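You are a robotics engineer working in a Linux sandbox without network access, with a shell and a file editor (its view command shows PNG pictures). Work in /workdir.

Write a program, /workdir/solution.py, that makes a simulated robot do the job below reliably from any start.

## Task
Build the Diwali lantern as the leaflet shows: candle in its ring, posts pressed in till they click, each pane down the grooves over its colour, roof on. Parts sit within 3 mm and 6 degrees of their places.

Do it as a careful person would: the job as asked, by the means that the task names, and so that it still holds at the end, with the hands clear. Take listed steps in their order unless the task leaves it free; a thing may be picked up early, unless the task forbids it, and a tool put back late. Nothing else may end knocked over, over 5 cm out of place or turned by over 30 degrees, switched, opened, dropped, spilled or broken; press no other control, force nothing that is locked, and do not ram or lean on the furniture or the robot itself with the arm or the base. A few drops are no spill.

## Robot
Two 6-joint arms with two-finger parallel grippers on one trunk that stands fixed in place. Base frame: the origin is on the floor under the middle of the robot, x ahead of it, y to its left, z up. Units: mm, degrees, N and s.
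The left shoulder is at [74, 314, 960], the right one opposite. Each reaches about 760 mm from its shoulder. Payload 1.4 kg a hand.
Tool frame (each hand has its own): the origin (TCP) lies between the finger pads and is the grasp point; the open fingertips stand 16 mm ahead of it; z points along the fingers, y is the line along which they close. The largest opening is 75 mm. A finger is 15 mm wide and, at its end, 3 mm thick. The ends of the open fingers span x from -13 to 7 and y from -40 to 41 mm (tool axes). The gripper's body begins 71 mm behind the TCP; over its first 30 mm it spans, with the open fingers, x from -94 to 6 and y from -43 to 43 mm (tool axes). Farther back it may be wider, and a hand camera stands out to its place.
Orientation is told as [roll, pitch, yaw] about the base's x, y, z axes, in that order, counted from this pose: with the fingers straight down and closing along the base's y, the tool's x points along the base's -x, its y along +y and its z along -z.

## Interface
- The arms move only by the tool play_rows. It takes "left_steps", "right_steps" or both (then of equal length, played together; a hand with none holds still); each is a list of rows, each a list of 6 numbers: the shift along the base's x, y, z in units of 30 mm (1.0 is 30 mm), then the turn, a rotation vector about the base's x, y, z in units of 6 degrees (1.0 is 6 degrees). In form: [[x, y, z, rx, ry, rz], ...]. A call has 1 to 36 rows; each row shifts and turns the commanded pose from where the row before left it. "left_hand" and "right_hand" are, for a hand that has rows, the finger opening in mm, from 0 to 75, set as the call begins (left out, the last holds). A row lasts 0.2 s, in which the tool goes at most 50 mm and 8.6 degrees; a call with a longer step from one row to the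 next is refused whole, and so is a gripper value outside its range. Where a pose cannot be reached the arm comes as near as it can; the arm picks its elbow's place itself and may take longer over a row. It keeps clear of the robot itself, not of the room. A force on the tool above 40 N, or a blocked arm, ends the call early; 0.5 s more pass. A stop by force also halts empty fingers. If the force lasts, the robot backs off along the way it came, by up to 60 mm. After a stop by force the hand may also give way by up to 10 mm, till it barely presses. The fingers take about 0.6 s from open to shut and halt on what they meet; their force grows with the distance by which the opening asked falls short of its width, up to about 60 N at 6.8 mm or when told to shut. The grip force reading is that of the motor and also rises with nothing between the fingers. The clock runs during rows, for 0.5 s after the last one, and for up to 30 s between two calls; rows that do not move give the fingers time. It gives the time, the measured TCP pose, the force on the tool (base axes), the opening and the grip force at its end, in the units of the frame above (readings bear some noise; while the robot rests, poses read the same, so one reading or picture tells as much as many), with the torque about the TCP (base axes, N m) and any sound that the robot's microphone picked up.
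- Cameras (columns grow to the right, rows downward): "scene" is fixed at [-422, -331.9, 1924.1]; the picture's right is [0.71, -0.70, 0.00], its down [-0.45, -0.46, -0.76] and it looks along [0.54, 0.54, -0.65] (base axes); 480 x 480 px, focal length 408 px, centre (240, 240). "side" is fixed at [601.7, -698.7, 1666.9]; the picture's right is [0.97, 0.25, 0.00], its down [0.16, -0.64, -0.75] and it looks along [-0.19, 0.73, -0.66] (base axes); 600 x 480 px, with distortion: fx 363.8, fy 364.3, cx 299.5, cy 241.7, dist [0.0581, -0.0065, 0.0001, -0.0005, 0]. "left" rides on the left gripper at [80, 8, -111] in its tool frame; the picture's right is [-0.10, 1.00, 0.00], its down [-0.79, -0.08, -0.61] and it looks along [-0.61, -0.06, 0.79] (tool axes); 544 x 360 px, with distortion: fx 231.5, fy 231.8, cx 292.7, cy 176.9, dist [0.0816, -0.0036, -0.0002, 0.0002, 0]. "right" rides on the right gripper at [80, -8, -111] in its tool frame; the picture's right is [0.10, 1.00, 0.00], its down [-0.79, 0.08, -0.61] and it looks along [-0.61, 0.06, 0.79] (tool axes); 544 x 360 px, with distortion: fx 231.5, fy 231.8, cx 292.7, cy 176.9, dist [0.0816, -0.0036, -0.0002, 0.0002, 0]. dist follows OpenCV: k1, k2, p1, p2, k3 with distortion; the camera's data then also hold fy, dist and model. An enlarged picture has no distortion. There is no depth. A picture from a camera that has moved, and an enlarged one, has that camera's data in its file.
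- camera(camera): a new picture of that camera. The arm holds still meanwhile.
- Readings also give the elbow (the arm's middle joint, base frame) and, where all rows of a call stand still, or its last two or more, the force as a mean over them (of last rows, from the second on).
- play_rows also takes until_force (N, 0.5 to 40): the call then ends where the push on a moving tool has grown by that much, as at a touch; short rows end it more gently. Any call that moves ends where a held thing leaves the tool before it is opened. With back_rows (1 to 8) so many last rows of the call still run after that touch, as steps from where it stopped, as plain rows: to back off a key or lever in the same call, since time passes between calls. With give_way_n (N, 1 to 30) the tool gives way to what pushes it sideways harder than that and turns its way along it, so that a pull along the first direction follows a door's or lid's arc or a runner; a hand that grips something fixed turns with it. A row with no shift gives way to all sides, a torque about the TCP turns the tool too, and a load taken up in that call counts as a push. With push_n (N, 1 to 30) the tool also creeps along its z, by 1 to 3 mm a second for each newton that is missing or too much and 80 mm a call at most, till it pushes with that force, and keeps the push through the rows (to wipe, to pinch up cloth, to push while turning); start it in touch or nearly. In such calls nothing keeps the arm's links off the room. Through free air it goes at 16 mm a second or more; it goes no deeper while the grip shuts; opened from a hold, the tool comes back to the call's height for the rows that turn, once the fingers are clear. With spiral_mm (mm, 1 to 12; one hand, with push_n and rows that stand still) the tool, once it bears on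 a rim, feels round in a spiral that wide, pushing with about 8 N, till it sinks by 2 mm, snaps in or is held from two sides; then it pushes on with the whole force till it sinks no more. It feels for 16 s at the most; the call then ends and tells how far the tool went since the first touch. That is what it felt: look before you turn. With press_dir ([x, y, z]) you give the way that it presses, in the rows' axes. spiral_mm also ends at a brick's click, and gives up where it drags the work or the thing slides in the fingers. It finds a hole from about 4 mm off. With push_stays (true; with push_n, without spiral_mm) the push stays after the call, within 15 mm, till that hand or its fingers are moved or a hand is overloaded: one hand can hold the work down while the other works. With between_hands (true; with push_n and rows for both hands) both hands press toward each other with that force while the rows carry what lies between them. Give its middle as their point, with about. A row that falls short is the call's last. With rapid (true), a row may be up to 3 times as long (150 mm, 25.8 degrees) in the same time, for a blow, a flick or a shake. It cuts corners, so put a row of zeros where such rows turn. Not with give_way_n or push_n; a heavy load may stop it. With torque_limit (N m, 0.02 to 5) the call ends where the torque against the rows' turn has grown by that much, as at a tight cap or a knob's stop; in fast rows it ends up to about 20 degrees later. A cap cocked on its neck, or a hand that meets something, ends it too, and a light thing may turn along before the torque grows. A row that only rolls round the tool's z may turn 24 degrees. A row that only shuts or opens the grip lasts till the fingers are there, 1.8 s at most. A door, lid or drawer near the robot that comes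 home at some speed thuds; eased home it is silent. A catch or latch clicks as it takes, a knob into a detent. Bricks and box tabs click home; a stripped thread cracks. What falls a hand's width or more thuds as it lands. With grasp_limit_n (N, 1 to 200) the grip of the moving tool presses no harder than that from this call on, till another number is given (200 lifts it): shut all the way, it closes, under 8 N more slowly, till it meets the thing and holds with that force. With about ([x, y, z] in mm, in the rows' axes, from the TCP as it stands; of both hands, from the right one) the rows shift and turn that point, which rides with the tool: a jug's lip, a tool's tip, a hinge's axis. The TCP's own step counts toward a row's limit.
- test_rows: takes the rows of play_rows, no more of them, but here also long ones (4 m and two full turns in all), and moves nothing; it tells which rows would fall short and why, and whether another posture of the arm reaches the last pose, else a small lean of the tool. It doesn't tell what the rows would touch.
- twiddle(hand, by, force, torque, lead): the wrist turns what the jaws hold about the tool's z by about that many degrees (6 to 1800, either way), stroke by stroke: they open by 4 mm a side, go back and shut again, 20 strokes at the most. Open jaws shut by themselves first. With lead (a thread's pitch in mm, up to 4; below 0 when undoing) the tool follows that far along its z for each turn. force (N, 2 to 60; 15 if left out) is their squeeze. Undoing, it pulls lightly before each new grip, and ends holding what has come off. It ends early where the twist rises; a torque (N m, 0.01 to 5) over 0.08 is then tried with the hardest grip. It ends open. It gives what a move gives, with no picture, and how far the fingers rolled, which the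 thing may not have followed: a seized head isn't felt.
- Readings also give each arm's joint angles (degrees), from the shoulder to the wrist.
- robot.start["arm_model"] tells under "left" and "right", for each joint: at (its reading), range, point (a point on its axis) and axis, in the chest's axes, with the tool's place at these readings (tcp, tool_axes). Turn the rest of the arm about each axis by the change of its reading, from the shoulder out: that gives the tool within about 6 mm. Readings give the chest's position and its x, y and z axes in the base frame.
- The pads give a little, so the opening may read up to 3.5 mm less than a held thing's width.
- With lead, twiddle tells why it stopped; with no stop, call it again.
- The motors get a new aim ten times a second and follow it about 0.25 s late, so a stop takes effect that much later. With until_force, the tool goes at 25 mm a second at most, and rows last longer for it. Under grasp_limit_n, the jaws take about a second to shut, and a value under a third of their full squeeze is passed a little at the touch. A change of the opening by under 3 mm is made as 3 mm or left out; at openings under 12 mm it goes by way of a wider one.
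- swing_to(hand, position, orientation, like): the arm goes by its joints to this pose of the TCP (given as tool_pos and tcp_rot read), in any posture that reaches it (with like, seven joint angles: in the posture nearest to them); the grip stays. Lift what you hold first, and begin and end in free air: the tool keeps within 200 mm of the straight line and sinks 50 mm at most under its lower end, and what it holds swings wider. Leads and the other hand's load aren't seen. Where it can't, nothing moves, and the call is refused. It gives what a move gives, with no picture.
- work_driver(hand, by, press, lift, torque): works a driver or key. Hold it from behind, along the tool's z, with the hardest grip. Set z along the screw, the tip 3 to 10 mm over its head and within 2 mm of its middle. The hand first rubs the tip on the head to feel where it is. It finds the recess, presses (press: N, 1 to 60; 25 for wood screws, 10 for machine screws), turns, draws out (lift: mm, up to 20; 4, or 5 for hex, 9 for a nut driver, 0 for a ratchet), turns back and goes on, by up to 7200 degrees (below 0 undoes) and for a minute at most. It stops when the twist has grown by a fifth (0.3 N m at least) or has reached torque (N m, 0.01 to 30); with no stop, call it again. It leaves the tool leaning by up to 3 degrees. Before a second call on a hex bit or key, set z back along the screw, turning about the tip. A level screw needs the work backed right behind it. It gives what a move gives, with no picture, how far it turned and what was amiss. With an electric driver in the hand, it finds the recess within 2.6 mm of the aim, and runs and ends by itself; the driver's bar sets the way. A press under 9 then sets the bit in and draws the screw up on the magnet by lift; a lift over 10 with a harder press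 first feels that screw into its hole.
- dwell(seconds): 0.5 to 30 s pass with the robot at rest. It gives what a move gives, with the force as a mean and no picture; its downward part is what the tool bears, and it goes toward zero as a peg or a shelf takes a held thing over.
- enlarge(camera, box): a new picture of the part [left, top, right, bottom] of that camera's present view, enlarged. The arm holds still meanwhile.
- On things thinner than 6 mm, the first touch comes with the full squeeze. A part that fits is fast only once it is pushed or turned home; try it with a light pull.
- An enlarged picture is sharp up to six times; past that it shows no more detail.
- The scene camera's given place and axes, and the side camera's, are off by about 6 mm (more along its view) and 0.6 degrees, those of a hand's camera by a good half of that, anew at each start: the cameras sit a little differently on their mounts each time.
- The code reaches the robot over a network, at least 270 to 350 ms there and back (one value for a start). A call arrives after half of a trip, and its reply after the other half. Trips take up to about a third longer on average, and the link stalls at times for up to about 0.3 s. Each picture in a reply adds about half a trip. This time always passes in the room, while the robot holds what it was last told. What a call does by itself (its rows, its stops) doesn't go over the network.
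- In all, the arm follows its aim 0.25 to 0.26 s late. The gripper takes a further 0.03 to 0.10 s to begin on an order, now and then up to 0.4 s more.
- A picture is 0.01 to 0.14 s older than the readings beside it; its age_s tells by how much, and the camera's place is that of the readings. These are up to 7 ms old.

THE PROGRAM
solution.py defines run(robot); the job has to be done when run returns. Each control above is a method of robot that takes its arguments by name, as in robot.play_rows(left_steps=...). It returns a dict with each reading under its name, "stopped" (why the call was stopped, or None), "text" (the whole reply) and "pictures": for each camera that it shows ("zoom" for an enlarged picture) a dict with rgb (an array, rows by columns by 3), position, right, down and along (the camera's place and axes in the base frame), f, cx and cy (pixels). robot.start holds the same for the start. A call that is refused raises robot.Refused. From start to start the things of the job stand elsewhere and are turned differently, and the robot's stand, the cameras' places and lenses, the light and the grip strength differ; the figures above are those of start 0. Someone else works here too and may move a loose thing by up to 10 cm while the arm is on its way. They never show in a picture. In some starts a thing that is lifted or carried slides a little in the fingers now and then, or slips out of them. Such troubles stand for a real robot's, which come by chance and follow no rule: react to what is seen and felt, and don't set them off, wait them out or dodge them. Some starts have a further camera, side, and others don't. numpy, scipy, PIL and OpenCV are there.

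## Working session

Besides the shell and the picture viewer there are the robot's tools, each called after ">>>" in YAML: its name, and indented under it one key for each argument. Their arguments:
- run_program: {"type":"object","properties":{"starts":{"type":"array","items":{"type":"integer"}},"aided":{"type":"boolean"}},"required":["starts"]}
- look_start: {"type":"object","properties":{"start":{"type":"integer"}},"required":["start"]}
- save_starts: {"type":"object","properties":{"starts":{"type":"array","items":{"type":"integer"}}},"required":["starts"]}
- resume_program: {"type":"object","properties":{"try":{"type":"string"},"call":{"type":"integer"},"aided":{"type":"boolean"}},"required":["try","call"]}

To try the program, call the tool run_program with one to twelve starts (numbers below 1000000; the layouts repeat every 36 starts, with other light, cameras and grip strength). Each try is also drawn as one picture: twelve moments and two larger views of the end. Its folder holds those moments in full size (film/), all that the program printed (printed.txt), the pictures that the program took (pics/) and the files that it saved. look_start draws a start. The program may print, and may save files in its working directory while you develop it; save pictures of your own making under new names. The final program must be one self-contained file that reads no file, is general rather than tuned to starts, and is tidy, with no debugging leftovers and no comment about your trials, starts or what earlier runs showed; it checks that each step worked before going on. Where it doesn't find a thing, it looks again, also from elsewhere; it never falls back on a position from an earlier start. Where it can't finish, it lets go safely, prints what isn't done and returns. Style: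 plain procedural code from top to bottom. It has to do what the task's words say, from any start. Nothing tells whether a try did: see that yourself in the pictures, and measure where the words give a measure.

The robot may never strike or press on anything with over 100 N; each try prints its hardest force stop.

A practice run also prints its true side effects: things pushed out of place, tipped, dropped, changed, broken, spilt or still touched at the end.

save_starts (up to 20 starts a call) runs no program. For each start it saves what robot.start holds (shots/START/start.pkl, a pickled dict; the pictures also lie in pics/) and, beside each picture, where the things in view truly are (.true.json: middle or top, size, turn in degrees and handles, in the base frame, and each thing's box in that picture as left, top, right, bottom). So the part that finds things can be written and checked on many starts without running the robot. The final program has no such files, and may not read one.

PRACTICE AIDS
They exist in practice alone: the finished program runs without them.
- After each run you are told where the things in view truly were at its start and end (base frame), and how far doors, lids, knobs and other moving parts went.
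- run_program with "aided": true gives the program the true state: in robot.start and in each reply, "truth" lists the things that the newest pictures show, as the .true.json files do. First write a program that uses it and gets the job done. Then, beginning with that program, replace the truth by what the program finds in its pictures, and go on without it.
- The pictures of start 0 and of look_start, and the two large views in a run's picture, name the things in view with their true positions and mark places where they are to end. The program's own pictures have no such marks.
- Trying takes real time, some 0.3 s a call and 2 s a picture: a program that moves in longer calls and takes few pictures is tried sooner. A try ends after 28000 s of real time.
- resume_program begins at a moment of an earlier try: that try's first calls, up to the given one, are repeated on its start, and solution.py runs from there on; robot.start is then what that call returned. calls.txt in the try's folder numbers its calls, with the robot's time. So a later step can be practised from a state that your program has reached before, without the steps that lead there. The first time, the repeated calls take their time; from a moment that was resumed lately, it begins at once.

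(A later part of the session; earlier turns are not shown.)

```bash
cd /workdir; cp -r src src_047; python final.py; sed -n 1,620p final_out.py
```

```text
unused run
undefined set()
1904 lines; {100: 185, 110: 85, 120: 0, 130: 0, 140: 0}
"""Builds the Diwali lantern: candle, six posts, six panes, roof.

Lengths are in mm and angles in degrees. A pose is a 4 x 4 matrix. Parts are measured by
fitting their edges to the hand cameras' pictures, always beside the place they go to.
"""
import functools
import itertools

import cv2
import numpy as np
from scipy.optimize import least_squares
from scipy.spatial import ConvexHull
from scipy.spatial.transform import Rotation
from scipy.special import ndtr

inv = np.linalg.inv
norm = np.linalg.norm


# ---------------------------------------------------------------- poses

def shift(x, y, z):
    T = np.eye(4)
    T[:3, 3] = x, y, z
    return T


def turn(axis, angle):
    i, j = {"x": (1, 2), "y": (2, 0), "z": (0, 1)}[axis]
    T = np.eye(4)
    T[i, i] = T[j, j] = np.cos(np.radians(angle))
    T[j, i] = np.sin(np.radians(angle))
    T[i, j] = -T[j, i]
    return T


def pose_of(x):
    """Pose(s) from [shift, rotation vector]."""
    x = np.asarray(x, float)
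    T = np.zeros(x.shape[:-1] + (4, 4))
    T[..., :3, :3] = Rotation.from_rotvec(x[..., 3:], degrees=True).as_matrix()
    T[..., :3, 3] = x[..., :3]
    T[..., 3, 3] = 1
    return T


def difference(A, B):
    """The shift and the turn, in base axes, that take pose A to pose B."""
    spin = Rotation.from_matrix(B[:3, :3] @ A[:3, :3].T).as_rotvec(degrees=True)
    return np.r_[B[:3, 3] - A[:3, 3], spin]


def apply(T, points):
    return np.asarray(points, float) @ T[:3, :3].T + T[:3, 3]


def yaw_of(T):
    return np.degrees(np.arctan2(T[1, 0], T[0, 0]))


def lean_of(T):
    return np.degrees(np.arccos(np.clip(T[2, 2], -1, 1)))


def standing(x, y, z, yaw=0):
    return shift(x, y, z) @ turn("z", yaw)


def level(T):
    return standing(*T[:3, 3], yaw_of(T))


def wrap(angle, period=360):
    return (angle + period / 2) % period - period / 2


# ---------------------------------------------------------------- arms

HANDS = {"left": 1, "right": -1}
OTHER = {"left": "right", "right": "left"}
DOWN = np.diag([-1.0, 1, -1, 1])
STIFFNESS = np.array([1.3, 1.3, 1.3, 0.24, 0.2, 0.2])       # N m per degree
FRICTION = np.array([0.2, 0.55, 0.35, 0.25, 0.25, 0.25])    # degrees by which a moving joint trails
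LIMITS = np.array([145, 115, 85, 87, 87, 117])
RUN_UP = np.array([1.1, 1.8, 1.6, 1.4, 1.4, 1.4])           # degrees that surely take up friction and play
ARMS = {}


def elbow(hand, q):
    shoulder = shift(60, 300 * HANDS[hand], 960) @ turn("z", q[0]) @ shift(20, 0, 0) @ turn("y", q[1])
    return shoulder @ shift(0, 0, 264) @ turn("y", q[2])


def forward(hand, q):
    wrist = elbow(hand, q) @ shift(245, 0, 60) @ turn("y", q[3]) @ shift(74, 0, 0) @ turn("z", q[4]) @ turn("x", q[5])
    return wrist @ shift(166.3, 0, -44) @ turn("y", 90)


def inverse(hand, T):
    """Heading, shoulder, elbow, wrist pitch, yaw and roll; out of reach, the arm comes out stretched."""
    wrist = apply(T, [-44, 0, -166.3]) - [60, 300 * HANDS[hand], 960]
    heading = np.degrees(np.arctan2(wrist[1], wrist[0]))
    M = turn("z", -heading) @ T @ turn("y", -90)
    pitch, yaw = np.degrees([np.arctan2(-M[2, 0], M[0, 0]), np.arcsin(np.clip(M[1, 0], -1, 1))])
    N = turn("z", -yaw) @ turn("y", -pitch) @ M
    x = np.hypot(wrist[0], wrist[1]) - 20 - 74 * np.cos(np.radians(pitch))
    z = wrist[2] + 74 * np.sin(np.radians(pitch))
    span = np.hypot(x, z)
    shoulder = np.arctan2(x, z) - np.arccos(np.clip((264 ** 2 + span ** 2 - 245 ** 2 - 60 ** 2) / (528 * span), -1, 1))
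    forearm = np.degrees(np.arctan2(264 * np.cos(shoulder) - z, x - 264 * np.sin(shoulder)) + np.arctan2(60, 245))
    shoulder, roll = np.degrees([shoulder, np.arctan2(N[2, 1], N[1, 1])])
    return np.array([heading, shoulder, forearm - shoulder, pitch - forearm, yaw, roll])


def joints_for(hand, T):
    return inverse(hand, T) - ARMS[hand]["offset"]


def margin(hand, T):
    """How many degrees the joints keep from the ends of their usable ranges at this pose."""
    q = joints_for(hand, T)
    return min((inverse(hand, T)[2] + 62) / 2, (q[2] + 62) / 2, 50 - q[2], q[1] + 40, *([84, 80, 110] - abs(q[3:])))


def tool(hand):
    return forward(hand, ARMS[hand]["q"] + ARMS[hand]["offset"])


def pointing(heading, tilt):
    """Fingers down, turned to a heading and tilted out along it."""
    return turn("z", heading) @ turn("y", -tilt) @ DOWN


def bearing(hand, point):
    return np.degrees(np.arctan2(point[1] - 300 * HANDS[hand], point[0] - 60))


def pose_in(reply, hand):
    T = shift(*reply[hand + "_tool_pos"])
    T[:3, :3] = Rotation.from_euler("xyz", reply[hand + "_tcp_rot"], degrees=True).as_matrix()
    return T @ DOWN


def take_readings(reply):
    for hand, arm in ARMS.items():
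        arm["q"] = inverse(hand, pose_in(reply, hand))
        arm["width"] = reply[hand + "_grip_width"]


def wake(robot):
    for hand, side in HANDS.items():
        mount = shift(80.5, 7.9 * side, -110.6) @ turn("z", 90 + 5.6 * side) @ turn("x", -37.74)
        ARMS[hand] = {"command": pose_in(robot.start, hand), "offset": np.zeros(6), "bias": np.zeros(6),
                      "sense": np.zeros(6), "mount": mount, "white": np.ones(3), "load": None, "heard": ""}
    take_readings(robot.start)


def play(robot, hand, commands, stride=35, **options):
    """Sends the arm through these commanded poses. Returns why it stopped short, or None."""
    arm = ARMS[hand]
    rows, poses = [], [arm["command"]]
    for T in commands:
        start, move = poses[-1], difference(poses[-1], T)
        count = int(np.ceil(max(norm(move[:3]) / stride, norm(move[3:]) / 7, 1e-3)))
        for k in range(1, count + 1):
            rows.append((move / count / [30, 30, 30, 6, 6, 6]).tolist())
            poses.append(shift(*start[:3, 3]) @ pose_of(move * k / count) @ shift(*-start[:3, 3]) @ start)
    for k in range(0, len(rows), 36):
        reply = robot.play_rows(**{hand + "_steps": rows[k:k + 36]}, **options)
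        take_readings(reply)
        stopped = reply["stopped"] or ("out of reach" if "out of reach" in reply["text"] else None)
        arm["command"] = pose_in(reply, hand) if stopped else poses[min(k + 36, len(rows))]
        arm["heard"] += "".join(line for line in reply["text"].splitlines() if line.startswith("heard"))
        if stopped:
            return stopped
    return None


def glide(robot, hand, path, stride=35, push=0, steady=False, **options):
    """Follows a path of joint angles, leading each joint by its friction; push is a downward force.

    If steady, the joints start out with just the lead that they have now."""
    arm = ARMS[hand]
    last, commands = arm["q"], []
    bias = inverse(hand, arm["command"]) - last - arm["sense"] * FRICTION if steady else arm["bias"]
    for q in path:
        arm["sense"] = np.where(abs(q - last) > 0.15, np.sign(q - last), arm["sense"])
        last = np.where(abs(q - last) > 0.15, q, last)
        lead = bias + arm["sense"] * FRICTION
        if push:
            rise = [forward(hand, q + d)[2, 3] - forward(hand, q)[2, 3] for d in 0.01 * np.eye(6)]
            lead = lead - push * np.degrees(rise) / 10 / STIFFNESS
        commands.append(forward(hand, np.clip(q + lead, -LIMITS, LIMITS)))
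    return play(robot, hand, commands, stride, **options)


def between(hand, A, B, stride):
    """Poses on the way from A to B, which runs round the arm's foot as far as their bearings differ."""
    foot = shift(60, 300 * HANDS[hand], 0)
    a, b = bearing(hand, A[:3, 3]), bearing(hand, B[:3, 3])
    whole = difference(A, B)
    count = int(np.ceil(max(norm(whole[:3]) / stride, norm(whole[3:]) / 6, 1e-3)))
    A, B = turn("z", -a) @ inv(foot) @ A, turn("z", -b) @ inv(foot) @ B
    move, at = difference(A, B), shift(*A[:3, 3])
    return [foot @ turn("z", a + (b - a) * s) @ at @ pose_of(move * s) @ inv(at) @ A
            for s in np.arange(1, count + 1) / count]


def move(robot, hand, poses, stride=30, **options):
    """Moves through these poses, with a short halt at each corner."""
    path, last = [], tool(hand)
    for T in poses:
        path += path[-1:] + [joints_for(hand, P) for P in between(hand, last, T, stride)]
        last = T
    return glide(robot, hand, path, 45, **options)


def swing(robot, hand, T):
    """Goes to a pose by turning each joint evenly."""
    return glide(robot, hand, np.linspace(ARMS[hand]["q"], joints_for(hand, T), 13)[1:], 40)


def land(robot, hand, T, drop=12, free=True, **options):
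    """Comes straight down on T by drop, after a run-up that moves each joint the same way every time.

    In free air, what the arm misses by teaches it how far to lead its joints."""
    arm = ARMS[hand]
    goal = joints_for(hand, T)
    fall = goal - joints_for(hand, shift(0, 0, drop) @ T)
    still = abs(fall) < np.minimum(1.0, 12 / drop)
    fall[still] = 0
    top = goal - fall * (1 + 10 / drop) - still * RUN_UP
    count = int(np.ceil(drop / 7))
    path = [top, top, (top + goal - fall) / 2] + [goal - fall * (1 - k / count) for k in range(count + 1)] + [goal]
    stopped = glide(robot, hand, path, 25, **options)
    miss = difference(T, tool(hand))
    if stopped or not free:
        return stopped
    if miss[2] < 9:
        aside = joints_for(hand, shift(0, 0, miss[2]) @ T) - arm["q"]
        arm["bias"] += np.clip(0.45 * aside + 0.15 * (goal - arm["q"]), -0.5, 0.5)
    return "the hand met something" if miss[2] > 9 or norm(miss[:2]) > 11 else None


def steady_at(robot, hand, T):
    """Lands on a pose in free air till the arm comes to rest right there."""
    for _ in range(5):
        if norm(difference(T, tool(hand))[:2]) < 4:
            return
        land(robot, hand, T, 8)


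def sink(robot, hand, depth, stride=5):
    """Goes on straight down from where a landing has come to rest."""
    depths = np.linspace(0, depth, int(np.ceil(depth / stride)) + 1)[1:]
    return glide(robot, hand, [joints_for(hand, shift(0, 0, -d) @ tool(hand)) for d in depths], 25, steady=True)


def set_fingers(robot, hand, opening, **options):
    play(robot, hand, [ARMS[hand]["command"]] * 5, **{hand + "_hand": opening}, **options)


# ---------------------------------------------------------------- edge models

def make_model(solids=(), prints=(), spacing=2.0):
    """Edge samples of convex solids (corner lists) and of flat printed outlines (corners, normal)."""
    edges, hulls = [], []
    for corners in solids:
        hull = ConvexHull(corners)
        hulls.append(np.unique(hull.equations.round(4), axis=0))
        for face, (ends, others) in enumerate(zip(hull.simplices, hull.neighbors)):
            for k, other in enumerate(others):
                n1, n2 = hull.equations[face, :3], hull.equations[other, :3]
                if other > face and n1 @ n2 < 0.9995:
                    edges.append((hull.points[ends[k - 1]], hull.points[ends[k - 2]], n1, n2, n1 @ n2 < 0.93))
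    for corners, normal in prints:
        edges += [(a, b, normal, normal, True) for a, b in zip(corners, np.roll(corners, 1, 0))]
    rows = []
    for a, b, n1, n2, crisp in edges:
        length = norm(b - a)
        count = int(np.ceil(length / spacing / max(1, (length / 12) ** 0.5)))
        if length > 1.2:
            rows += [np.r_[a + (b - a) * (k + 0.5) / count, (b - a) / length, n1, n2, crisp] for k in range(count)]
    corners = np.vstack(list(solids) + [c for c, _ in prints])
    middle = (corners.min(0) + corners.max(0)) / 2
    return {"samples": np.array(rows), "hulls": hulls, "middle": middle, "reach": norm(corners - middle, axis=1).max()}


def combine(pieces):
    """One model from (model, pose) pairs."""
    samples, hulls = [], []
    for model, T in pieces:
        s, R = model["samples"], T[:3, :3]
        samples.append(np.c_[apply(T, s[:, :3]), s[:, 3:6] @ R.T, s[:, 6:9] @ R.T, s[:, 9:12] @ R.T, s[:, 12]])
        hulls += [planes @ inv(T) for planes in model["hulls"]]
    samples = np.vstack(samples)
    middle = samples[:, :3].mean(0)
    reach = norm(samples[:, :3] - middle, axis=1).max() + 3
    return {"samples": samples, "hulls": hulls, "middle": middle, "reach": reach}


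def hidden(model, T, eye, points):
    """Which points the model, at pose T, hides from the eye."""
    back = inv(T)
    eye, points = apply(back, eye), apply(back, points)
    rays = eye - points
    rays /= norm(rays, axis=1)[:, None]
    covered = np.zeros(len(points), bool)
    near = np.flatnonzero(norm(np.cross(model["middle"] - points, rays), axis=1) < model["reach"])
    for planes in model["hulls"]:
        height = points[near] @ planes[:, :3].T + planes[:, 3] + 0.03
        rate = rays[near] @ planes[:, :3].T + 1e-9
        enter = np.where(rate < 0, -height / rate, 0).max(1)
        leave = np.where(rate > 0, -height / rate, 1e9).min(1)
        covered[near] |= leave > np.maximum(enter, 0) + 0.1
    return covered


def project(view, points):
    c = (points - view["pose"][:3, 3]) @ view["pose"][:3, :3]
    return c[..., :2] / np.maximum(c[..., 2:], 1) * view["f"] + view["centre"]


def in_picture(view, uv, margin=3):
    return ((uv > margin) & (uv < np.array(view["rgb"].shape[1::-1]) - 1 - margin)).all(-1)


def visible(view, model, T, others):
    """The model's edge samples that this view can show: points and directions in the model's frame."""
    s = model["samples"]
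    eye = view["pose"][:3, 3]
    rays = apply(inv(T), eye) - s[:, :3]
    rays /= norm(rays, axis=1)[:, None]
    f1, f2 = (rays * s[:, 6:9]).sum(1), (rays * s[:, 9:12]).sum(1)
    drawn = np.where(s[:, 12] > 0, np.maximum(f1, f2) > 0.08, f1 * f2 < 0)
    s = s[drawn & in_picture(view, project(view, apply(T, s[:, :3])))]
    for blocker, pose in [(model, T)] + list(others) + [(m, view["pose"] @ P) for m, P in view["hand"]]:
        s = s[~hidden(blocker, pose, eye, apply(T, s[:, :3]))]
    return s[:, :3], s[:, 3:6]


def outline(view, T, points, directions):
    """Pixels and pixel normals of edge samples."""
    uv = project(view, apply(T, points))
    along = project(view, apply(T, points + 0.1 * directions)) - uv
    along /= norm(along, axis=1)[:, None] + 1e-9
    return uv, np.c_[-along[:, 1], along[:, 0]]


def sample(image, uv):
    flat = uv.reshape(len(uv), -1, 2).astype(np.float32)
    values = cv2.remap(image, flat, None, cv2.INTER_LINEAR, borderMode=cv2.BORDER_CONSTANT)
    return values.reshape(uv.shape[:-1] + image.shape[2:])


def add_edges(view):
    """Stores the picture's colour gradients and its edge directions (doubled angle, 0 to 1 long)."""
    sharp, blurred = [cv2.GaussianBlur(view["rgb"].astype(np.float32), (0, 0), sigma) for sigma in (0.9, 5)]
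    opponent = np.float32([[0.33, 0.8, 0.4], [0.33, -0.8, 0.4], [0.33, 0, -0.8]])
    gx, gy = [cv2.Sobel(sharp, -1, dx, 1 - dx) / 8 / (blurred + 20) @ opponent for dx in (1, 0)]
    xx, yy, xy = (gx * gx).sum(2), (gy * gy).sum(2), (gx * gy).sum(2)
    power = xx + yy
    view["floor"] = max(3 * np.sqrt(np.percentile(power, 25)), 0.008)
    view["tensor"] = np.dstack([xx, xy, yy])
    scale = cv2.dilate(power, np.ones((5, 5))) + view["floor"] ** 2 * 2
    view["field"] = np.dstack([xx - yy, 2 * xy]) / scale[..., None]


def search(views, seen, T, frame, spans, step):
    """The pose on a grid round T (spans along and about the frame's axes) that meets the most edges."""
    points = np.vstack([p for p, _ in seen])
    local = apply(inv(frame) @ T, points)
    levers = [np.sqrt((np.delete(local, k, 1) ** 2).sum(1).mean()) for k in range(3)]
    steps = np.r_[step, step, step, np.degrees(step / np.array(levers))]
    axes = [np.linspace(-s, s, 2 * int(np.ceil(s / d)) + 1) for s, d in zip(spans, steps)]
    grid = np.array(list(itertools.product(*axes)))
    poses = frame @ pose_of(grid) @ inv(frame) @ T
    score = np.zeros(len(grid))
    for view, (points, directions) in zip(views, seen):
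        if len(points) < 8:
            continue
        chosen = np.random.default_rng(0).permutation(len(points))[:250]
        points, normals = points[chosen], outline(view, T, points[chosen], directions[chosen])[1]
        doubled = np.c_[normals[:, 0] ** 2 - normals[:, 1] ** 2, 2 * normals[:, 0] * normals[:, 1]]
        pixels = view["f"] / norm(apply(T, points.mean(0)) - view["pose"][:3, 3])
        field = cv2.GaussianBlur(view["field"], (0, 0), max(0.5, 0.4 * step * pixels))
        relative = (inv(view["pose"]) @ poses)[:, :3].astype(np.float32)
        points = np.c_[points, np.ones(len(points))].T.astype(np.float32)
        for k in range(0, len(grid), 4000):
            c = relative[k:k + 4000] @ points
            uv = np.moveaxis(c[:, :2] / np.maximum(c[:, 2:], 1), 1, 2) * view["f"] + np.float32(view["centre"])
            score[k:k + 4000] += np.einsum("gnk,nk->g", sample(field, uv), doubled)
    score *= 1 - 0.1 * ((grid / (np.array(spans) + 1e-9)) ** 2).mean(1)
    return poses[score.argmax()]


def nearest_edges(view, uv, normals, radius):
    """For each sample, how far along its normal the likeliest edge lies, and how clear it is."""
    offsets = np.arange(-np.ceil(radius) - 1, np.ceil(radius) + 1.1, 0.5)
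    spots = uv[:, None] + offsets[:, None] * normals[:, None]
    along = np.c_[normals[:, 1], -normals[:, 0]][:, None]
    tensor = sum(sample(view["tensor"], spots + k * along) for k in (-1.2, 0, 1.2)) / 3
    nx, ny = normals[:, :1], normals[:, 1:]
    across = tensor[..., 0] * nx * nx + 2 * tensor[..., 1] * nx * ny + tensor[..., 2] * ny * ny
    slope = np.sqrt(np.maximum(across, 0))
    aligned = across > 0.75 * (tensor[..., 0] + tensor[..., 2])
    peak = (slope[:, 1:-1] >= slope[:, :-2]) & (slope[:, 1:-1] > slope[:, 2:]) & aligned[:, 1:-1]
    clear = peak * np.clip(slope[:, 1:-1] / view["floor"] - 0.7, 0, None)
    clear /= clear + 1.5
    best = (clear * np.exp(-(offsets[1:-1] / radius) ** 2)).argmax(1)
    rows = np.arange(len(uv))
    a, b, c = slope[rows, best], slope[rows, best + 1], slope[rows, best + 2]
    return offsets[best + 1] + 0.25 * np.clip((c - a) / (2 * b - a - c + 1e-9), -1, 1), clear[rows, best]


def fit(views, model, T, trust, spans=None, step=1.0, frame=None, others=()):
    """Fits the model to the views from pose T; trust and spans refer to the frame's six axes.

    Returns the pose, the share of its edges that the pictures show, and the pose's covariance."""
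    frame = T if frame is None else frame
    seen = [visible(view, model, T, others) for view in views]
    if sum(len(p) for p, _ in seen) < 16:
        return T, 0.0, np.diag(np.square(trust))
    start = T
    if spans is not None:
        T = search(views, seen, T, frame, spans, step)
    stiffness = np.diag(1 / np.square(trust))
    for stage, radius in enumerate((1.5 * step, step, 0.7 * step, 0.5, 0.4, 0.4)):
        if stage in (0, 3):
            seen = [visible(view, model, T, others) for view in views]
        here = T @ inv(start) @ frame
        slopes, gaps, weights, scales = [], [], [], []
        for view, (points, directions) in zip(views, seen):
            if len(points) < 4:
                continue
            uv, normals = outline(view, T, points, directions)
            pixels = view["f"] / norm(apply(T, points.mean(0)) - view["pose"][:3, 3])
            gap, clear = nearest_edges(view, uv, normals, max(radius * pixels, 1.5))
            nudged = here @ pose_of(0.01 * np.eye(6)) @ inv(here) @ T
            slopes.append(np.array([((project(view, apply(N, points)) - uv) * normals).sum(1) / 0.01
                                    for N in nudged]).T)
            gaps.append(gap)
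            weights.append(clear)
            scales.append(np.full(len(gap), max(0.45 * radius * pixels, 0.6)))
        if not gaps:
            return start, 0.0, inv(stiffness)
        J, gap, weight, scale = map(np.concatenate, (slopes, gaps, weights, scales))
        drift = difference(np.eye(4), inv(frame) @ here)
        x = np.zeros(6)
        for _ in range(6):
            w = 0.25 * weight / (1 + ((gap - J @ x) / scale) ** 2) ** 2 / scale ** 2
            information = J.T @ (J * w[:, None]) + stiffness
            x = np.linalg.solve(information, J.T @ (w * gap) - stiffness @ drift)
        T = here @ pose_of(x) @ inv(here) @ T
    share = ((abs(gap - J @ x) < 1.6 * scale) & (weight > 0.2)).mean()
    return T, share, inv(information)


# ---------------------------------------------------------------- the kit

def ring(radius, z, count, start=0.0):
    a = np.radians(start + np.arange(count) * 360 / count)
    return np.c_[radius * np.cos(a), radius * np.sin(a), np.full(count, z)]


def around(points):
    """Six copies, 60 degrees apart."""
    return [apply(turn("z", 60 * k), points) for k in range(6)]


def mirrored(points):
    return np.array([(x, s * y, z) for x, y, z in points for s in (1, -1)], float)


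def base_model():
    """Origin in the middle of the top face; side k faces 60 k degrees."""
    marks = [np.array([(a, -20.3, 0.8), (b, -20.3, 0.8), (b, 20.3, 0.8), (a, 20.3, 0.8)])
             for a, b in ((40.3, 57.95), (63.3, 73.9))]
    holes, holder_rim = around(ring(5.93, 0, 6, 30) + SOCKETS[0]), [ring(23.5, 8, 24), ring(21, 8, 24)]
    prints = [(corners, (0, 0, 1)) for corners in around(marks[0]) + around(marks[1]) + holes + holder_rim]
    return make_model([np.vstack([ring(87.7, 0, 6, 30), ring(87.7, -13.6, 6, 30)])], prints, 1.6)


def post_model():
    """Origin where the peg meets the body; grooves face 30, 90, ... degrees."""
    section = [(10.57, 0)] + [apply(turn("z", -30), (r, 1.89, 0))[:2] for r in (5.88, 10.03)]
    rib = mirrored([(x, y, z) for x, y in section for z in (0, 106.8)] + [(10, 2.04, 112), (6.5, 0.3, 112)])
    core = np.vstack([ring(6.79, z, 6) for z in (0, 112)])
    peg = np.vstack([ring(5.7, 0, 6, 30), ring(5.7, -8.5, 6, 30), ring(4.3, -10, 6, 30)])
    return make_model([core, peg] + around(rib))


def pane_model():
    """Origin in the middle of the lower edge; the faces look along x."""
    sheet = mirrored([(x, y, z) for x in (-1.7, 1.7) for y, z in ((25.4, 0), (28.1, 2.7), (28.1, 104.3), (25.4, 107))])
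    petal = np.array([(0, 0.133, 0), (0, 0.575, 0.154), (0, 1, 0), (0, 0.575, -0.154)])
    flowers = [(apply(turn("x", 45 * k), petal) * size + (1.7 * face, 0, z), (face, 0, 0))
               for size, z in ((10.5, 20.75), (20.27, 53.15), (10.5, 85.55)) for k in range(8) for face in (1, -1)]
    return combine([(make_model([sheet], spacing=0.9), np.eye(4)), (make_model(prints=flowers, spacing=6), np.eye(4))])


def roof_model():
    """Origin in the middle of the lower rim; sides face as the base's do."""
    cover = np.vstack([ring(86.6, 0, 6, 30), ring(86.6, 12.1, 6, 30), ring(13.9, 40.2, 6, 30)])
    skirt = np.vstack([ring(11, 40.2, 24), ring(6, 47, 24)])
    knob = np.vstack([ring(10.9, 52.1, 24), ring(10.9, 65.7, 24), ring(3.1, 74, 24)])
    return make_model([cover, skirt, knob])


def candle_model():
    """Origin in the middle of the foot."""
    shoulder = [ring(16.85 + 2.3 * np.cos(a), 38.7 + 2.3 * np.sin(a), 32) for a in np.linspace(0, np.pi / 2, 6)]
    flame = np.vstack([ring(2.5, 44, 24), ring(4.6, 48.3, 24), ring(0.45, 62, 24)])
    return make_model([np.vstack([ring(19.15, 0, 32)] + shoulder), flame], [(ring(15.07, 41, 24), (0, 0, 1))])


SOCKETS = ring(70, 0, 6, 30)
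BASE, POST, PANE, ROOF, CANDLE = base_model(), post_model(), pane_model(), roof_model(), candle_model()
FINGER_CORNERS = np.array([(4.3, 0, 16), (4.3, 3.05, 16), (-7.1, 0, 15.6), (-7.1, 3.05, 15.6),
                           (11, 0, -57), (11, 11.25, -57), (-63.4, 0, -57), (-63.4, 3.05, -57)])
FINGER = make_model([np.vstack([FINGER_CORNERS[:4], list(itertools.product((11, -98), (0, 20), (-55, -70)))])])
PALM = make_model([mirrored([(x, 50, z) for x in (-94, 14) for z in (-60, -170)])])
FLIP = np.diag([1.0, -1, 1, 1])


def gripper(hand):
    """The hand's solids, with their poses in the tool frame."""
    half = shift(0, ARMS[hand]["width"] / 2, 0)
    return [(FINGER, half), (FINGER, FLIP @ half), (PALM, np.eye(4))]


def look(robot, hand, points=None, pad=8):
    """An undistorted picture from the hand's camera, zoomed in on these points if any are given."""
    arm = ARMS[hand]
    pose = tool(hand) @ arm["mount"]
    box = np.array([0, 0, 544, 360.0])
    if points is not None:
        c = apply(inv(pose), points)
        ray = c[:, :2] / np.maximum(c[:, 2:], 20)
        uv = np.clip(ray * (1 + 0.08 * (ray ** 2).sum(1)[:, None]) * 231.5 + (292.7, 176.9), 0, box[2:])
        half = box[2:] / 2 * np.clip(((np.ptp(uv, axis=0) + 2 * pad) / box[2:]).max(), 1 / 6, 1)
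        middle = np.clip((uv.min(0) + uv.max(0)) / 2, half, box[2:] - half)
        box = np.r_[middle - half, middle + half]
    picture = robot.enlarge(camera=hand, box=box.round().astype(int).tolist())["pictures"]["zoom"]
    view = {"rgb": np.asarray(picture["rgb"], np.uint8), "pose": pose, "f": picture["f"], "white": arm["white"],
            "centre": np.array([picture["cx"], picture["cy"]]), "arm": hand, "q": arm["q"].copy(),
            "hand": [(model, inv(pose) @ tool(h) @ T) for h in (hand, OTHER[hand]) for model, T in gripper(h)]}
    add_edges(view)
    return view


def viewpoint(hand, target, heading, tilt, distance, roll=0, aim=21):
    """The tool pose from which the camera sees the target at this distance, aim degrees clear of the fingertips."""
    T = turn("z", heading) @ turn("x", roll) @ pointing(0, tilt)
    return shift(*(target - apply(T @ ARMS[hand]["mount"] @ turn("x", aim), (0, 0, distance)))) @ T


# ---------------------------------------------------------------- finding things by colour

HUES = {"pink": (322, 20), "green": (148, 32), "yellow": (48, 13)}


def ramp(value, low, high):
    return np.clip((value - low) / (high - low), 0, 1)


def outside(view, shapes, margin=0):
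    """A map of the pixels that none of these convex sets of points covers."""
    free = np.ones(view["rgb"].shape[:2], np.float32)
    for points in shapes:
        points = points[apply(inv(view["pose"]), points)[:, 2] > 15]
        if len(points):
            cv2.fillConvexPoly(free, cv2.convexHull(project(view, points).astype(np.int32)), 0)
    return cv2.erode(free, np.ones((2 * margin + 1, 2 * margin + 1)))


def colour_maps(view):
    """How much each pixel looks like each colour of the kit; the grey fingers give the white balance."""
    if "maps" in view:
        return view["maps"]
    hsv = cv2.cvtColor(cv2.GaussianBlur(view["rgb"] / view["white"], (0, 0), 0.8).astype(np.float32), cv2.COLOR_RGB2HSV)
    hue, strength, value = hsv[..., 0], hsv[..., 1], hsv[..., 2] / np.percentile(hsv[..., 2], 85)

    def like(middle, width, weakest):
        near = ramp(abs(wrap(hue - middle)), width + 5, width - 3)
        return near * ramp(strength, weakest - 0.08, weakest + 0.04) * ramp(value, 0.1, 0.2)

    maps = {name: like(*HUES[name], 0.5 if name == "yellow" else 0.35) for name in HUES}
    maps["vivid"] = np.max(list(maps.values()), 0)
    maps["dark"] = ramp(value, 0.72, 0.55) * ramp(strength, 0.45, 0.3)
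    maps["red"], maps["gold"] = like(358, 12, 0.35), like(36, 18, 0.62)
    maps["flame"] = like(36, 11, 0.42) * ramp(value, 0.6, 0.8)
    maps["pale"] = ramp(value, 0.55, 0.75) * ramp(strength, 0.3, 0.18)
    maps["brass"] = np.maximum(maps["gold"], maps["flame"])
    maps["glow"], maps["tint"] = [cv2.dilate(maps[name], np.ones((7, 7))) for name in ("flame", "vivid")]
    maps["open"] = outside(view, [apply(view["pose"] @ T, model["samples"][:, :3]) for model, T in view["hand"]])
    view["maps"] = {name: (image * maps["open"]).astype(np.float32) for name, image in maps.items()}
    return view["maps"]


def match(views, pattern, poses):
    """How well a thing at each of these poses accounts for the colours in the views, from 0 to 1.

    The pattern lists (colour, wanted or not, points in the thing's frame)."""
    roots, weights = np.zeros(len(poses)), np.zeros(len(poses))
    middles = poses[:, :3] @ np.r_[pattern[0][2].mean(0), 1]
    for view in views:
        maps = colour_maps(view)
        score, weight = np.ones(len(poses)), in_picture(view, project(view, middles)).astype(float)
        for colour, wanted, points in pattern:
            live = np.flatnonzero((score > 0.05) & (weight > 0))
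            for some in np.array_split(live, len(live) // 20000 + 1) if len(live) else ():
                uv = project(view, points @ poses[some, :3, :3].transpose(0, 2, 1) + poses[some, None, :3, 3])
                free = sample(maps["open"], uv).mean(1)
                share = sample(maps[colour], uv).mean(1) / (free + 1e-6)
                score[some] *= share if wanted else 1 - 0.7 * share
                weight[some] = np.minimum(weight[some], ramp(free, 0.55, 0.9))
        roots, weights = roots + weight * np.sqrt(score), weights + weight
    return (roots / np.maximum(weights, 1)) ** 2
```

```bash
cd /workdir; cat runs/046_start111/printed.txt; python show.py 046_start111 retry,standing,place | head -40; echo; python show.py 045_start115 retry,standing,place | head -40
```

```text
Trying again: the candle is not where it was
The lantern is built.
58 standing base 26 P(316.4 130.1 767.6 y0.2 l0.0) P(315.6 129.7 766.8 y0.2 l0.2) 0.90
70 standing base 27 P(336.9 65.0 767.6 y-12.5 l0.0) P(337.2 64.3 768.6 y-12.5 l0.3) 0.89
73 standing candle 28 P(278.0 419.0 753.6 y0.0 l0.0) P(277.7 419.1 753.6 y-0.0 l0.0) 0.00
73 retry the candle is not where it was
80 standing base 29 P(337.2 64.3 768.6 y-12.5 l0.0) P(338.2 64.4 768.2 y-12.6 l0.2) 0.93
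96 place candle 0.39 P(371.0 422.0 769.2 y-120.0 l90.0)
96 place candle 0.32 P(260.0 -388.0 769.2 y90.0 l90.0)
96 place candle 0.26 P(215.0 -391.0 769.2 y90.0 l90.0)
96 place candle 0.88 P(362.0 407.0 808.2 y0.0 l0.0)
96 place candle 0.16 P(239.0 -235.0 808.2 y0.0 l0.0)
110 standing candle 43 P(362.0 407.0 754.2 y0.0 l0.0) P(358.7 412.3 752.6 y-0.1 l0.7) 0.85
112 standing candle 44 P(358.7 412.3 752.6 y-0.1 l0.7) P(358.9 411.2 753.8 y-0.7 l0.6) 0.79
137 standing post 54 P(288.0 312.4 767.6 y31.8 l0.0) P(286.7 318.2 766.9 y30.8 l0.3) 0.63
155 play left t303 [385.3  21.6 844.6] F [-2.4 -0.3 19.6] w 19.1 None ['heard: snap']
162 standing post 62 P(289.9 252.4 767.6 y31.8 l0.0) P(289.8 254.2 767.7 y31.1 l0.4) 0.86
182 play left t352 [402.1  89.6 845.2] F [-0.7 -0.9 14.5] w 19.1 None ['heard: snap']
189 standing post 72 P(358.0 314.6 767.6 y31.8 l0.0) P(356.8 320.3 766.3 y30.9 l0.2) 0.63
207 play left t403 [320.5   1.4 845.9] F [ 0.2 -0.5 21. ] w 19.1 None ['heard: snap']
214 standing post 80 P(359.9 254.7 767.6 y31.8 l0.0) P(362.1 257.3 768.0 y31.1 l0.5) 0.75
235 play left t454 [350.  135.9 845.5] F [-1.4 -0.1 20. ] w 19.1 None ['heard: snap']
242 standing post 90 P(427.9 316.9 767.6 y31.8 l0.0) P(428.7 321.9 766.9 y31.2 l0.4) 0.78
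259 play left t499 [269.2  45.1 850.2] F [-0.6  0.6 14.3] w 19.1 None ['heard: snap']
266 standing post 98 P(429.9 256.9 767.6 y31.8 l0.0) P(431.3 259.7 767.7 y31.0 l0.5) 0.75
284 play left t546 [281.1 114.8 847.4] F [-1.8  0.6 21.9] w 19.1 None ['heard: snap']
292 standing pane 106 P(242.8 -82.0 753.6 y-0.2 l0.0) P(242.7 -83.1 754.0 y1.4 l0.3) 0.89
316 standing pane 114 P(292.8 -82.2 753.6 y-0.2 l0.0) P(292.9 -83.5 757.5 y1.1 l0.7) 0.85
341 standing pane 122 P(342.8 -82.3 753.6 y-0.2 l0.0) P(344.0 -82.6 753.2 y0.8 l0.4) 0.92
372 standing pane 134 P(392.8 -82.5 753.6 y-0.2 l0.0) P(394.3 -80.8 753.4 y1.0 l0.3) 0.93
395 standing pane 142 P(442.8 -82.7 753.6 y-0.2 l0.0) P(443.7 -80.0 753.8 y0.9 l0.4) 0.92
418 standing pane 150 P(492.8 -82.8 753.6 y-0.2 l0.0) P(494.5 -78.9 752.6 y1.2 l0.4) 0.85
441 standing roof 158 P(380.0 -290.0 753.6 y20.0 l0.0) P(383.0 -290.5 751.0 y16.8 l0.6) 0.85

58 standing base 26 P(408.9 -39.6 766.3 y4.9 l0.0) P(406.1 -43.0 766.8 y4.6 l0.1) 0.92
70 standing base 27 P(428.0 -26.3 766.3 y32.3 l0.0) P(428.6 -26.8 768.0 y32.2 l0.1) 0.88
73 standing candle 28 P(464.0 233.0 752.3 y0.0 l0.0) P(460.0 233.0 750.9 y-0.6 l0.8) 0.85
101 standing post 40 P(436.2 163.8 766.3 y32.1 l0.0) P(439.7 162.3 767.0 y30.6 l0.6) 0.69
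122 play left t224 [458.2 -82.8 843.4] F [-2.4  2.  20. ] w 19.2 None ['heard: snap']
129 standing post 50 P(438.3 103.8 766.3 y32.1 l0.0) P(440.7 104.0 766.6 y30.7 l0.4) 0.74
149 play left t270 [494.8 -22.2 843.2] F [-2.   2.6 13. ] w 19.2 None ['heard: snap']
156 standing post 60 P(506.1 166.3 766.3 y32.1 l0.0) P(510.5 164.9 766.1 y30.5 l0.5) 0.78
181 play left t327 [386.8 -84.4 839.2] F [-1.   0.5 24.9] w 19.2 None ['heard: snap']
188 standing post 72 P(508.3 106.3 766.3 y32.1 l0.0) P(511.7 103.4 767.1 y30.4 l0.5) 0.81
209 play left t376 [456.   37.7 844.4] F [-0.1 -1.  19.7] w 19.2 None ['heard: snap']
216 standing post 82 P(576.1 168.8 766.3 y32.1 l0.0) P(585.7 163.6 767.4 y30.3 l0.6) 0.80
218 standing post 83 P(585.7 163.6 767.4 y30.3 l0.6) P(590.6 159.8 769.9 y30.2 l1.1) 0.85
235 play left t422 [356.5 -27.6 845.7] F [-0.5 -0.4 14.8] w 19.2 None ['heard: snap']
242 standing post 91 P(578.2 108.8 766.3 y32.1 l0.0) P(584.2 103.0 767.3 y30.3 l0.7) 0.77
244 standing post 92 P(584.2 103.0 767.3 y30.3 l0.7) P(586.5 100.0 768.5 y30.3 l0.9) 0.86
262 play left t471 [386.   35.9 838.1] F [ 0.1 -1.4 21.2] w 19.2 None ['heard: snap']
269 standing pane 100 P(391.2 -234.8 752.3 y1.3 l0.0) P(388.8 -236.5 751.9 y0.4 l0.1) 0.82
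292 standing pane 108 P(441.2 -233.6 752.3 y1.3 l0.0) P(439.2 -236.9 753.4 y0.0 l0.1) 0.93
315 standing pane 116 P(491.2 -232.5 752.3 y1.3 l0.0) P(489.1 -234.6 751.9 y0.5 l0.2) 0.90
344 standing pane 128 P(541.2 -231.4 752.3 y1.3 l0.0) P(539.7 -236.3 753.3 y0.1 l0.2) 0.94
370 standing pane 138 P(591.1 -230.2 752.3 y1.3 l0.0) P(590.5 -234.5 753.2 y0.4 l0.3) 0.92
399 standing pane 150 P(641.1 -229.1 752.3 y1.3 l0.0) P(641.1 -236.6 755.8 y0.2 l0.9) 0.82
401 standing pane 151 P(641.1 -236.6 755.8 y0.2 l0.9) P(641.5 -236.7 756.1 y0.1 l1.0) 0.85
433 standing roof 165 P(505.0 -385.0 752.3 y40.0 l0.0) P(500.3 -395.6 751.0 y38.9 l0.7) 0.35
433 retry the roof is not where it was
440 standing base 166 P(430.2 -22.1 768.2 y32.5 l0.0) P(430.0 -25.1 767.1 y32.0 l0.2) 0.54
456 place roof 3.88 P(500.0 -397.0 802.7 y72.4 l2.4)
456 place roof 2.95 P(476.9 -391.4 768.1 y-151.4 l39.3)
456 place roof 0.69 P(505.0 -395.0 807.1 y20.0 l0.0)
456 place roof 0.14 P(395.0 -370.0 807.1 y40.0 l0.0)
460 standing roof 175 P(500.7 -392.7 748.8 y83.1 l0.9) P(501.6 -393.9 750.9 y83.0 l0.4) 0.75
```

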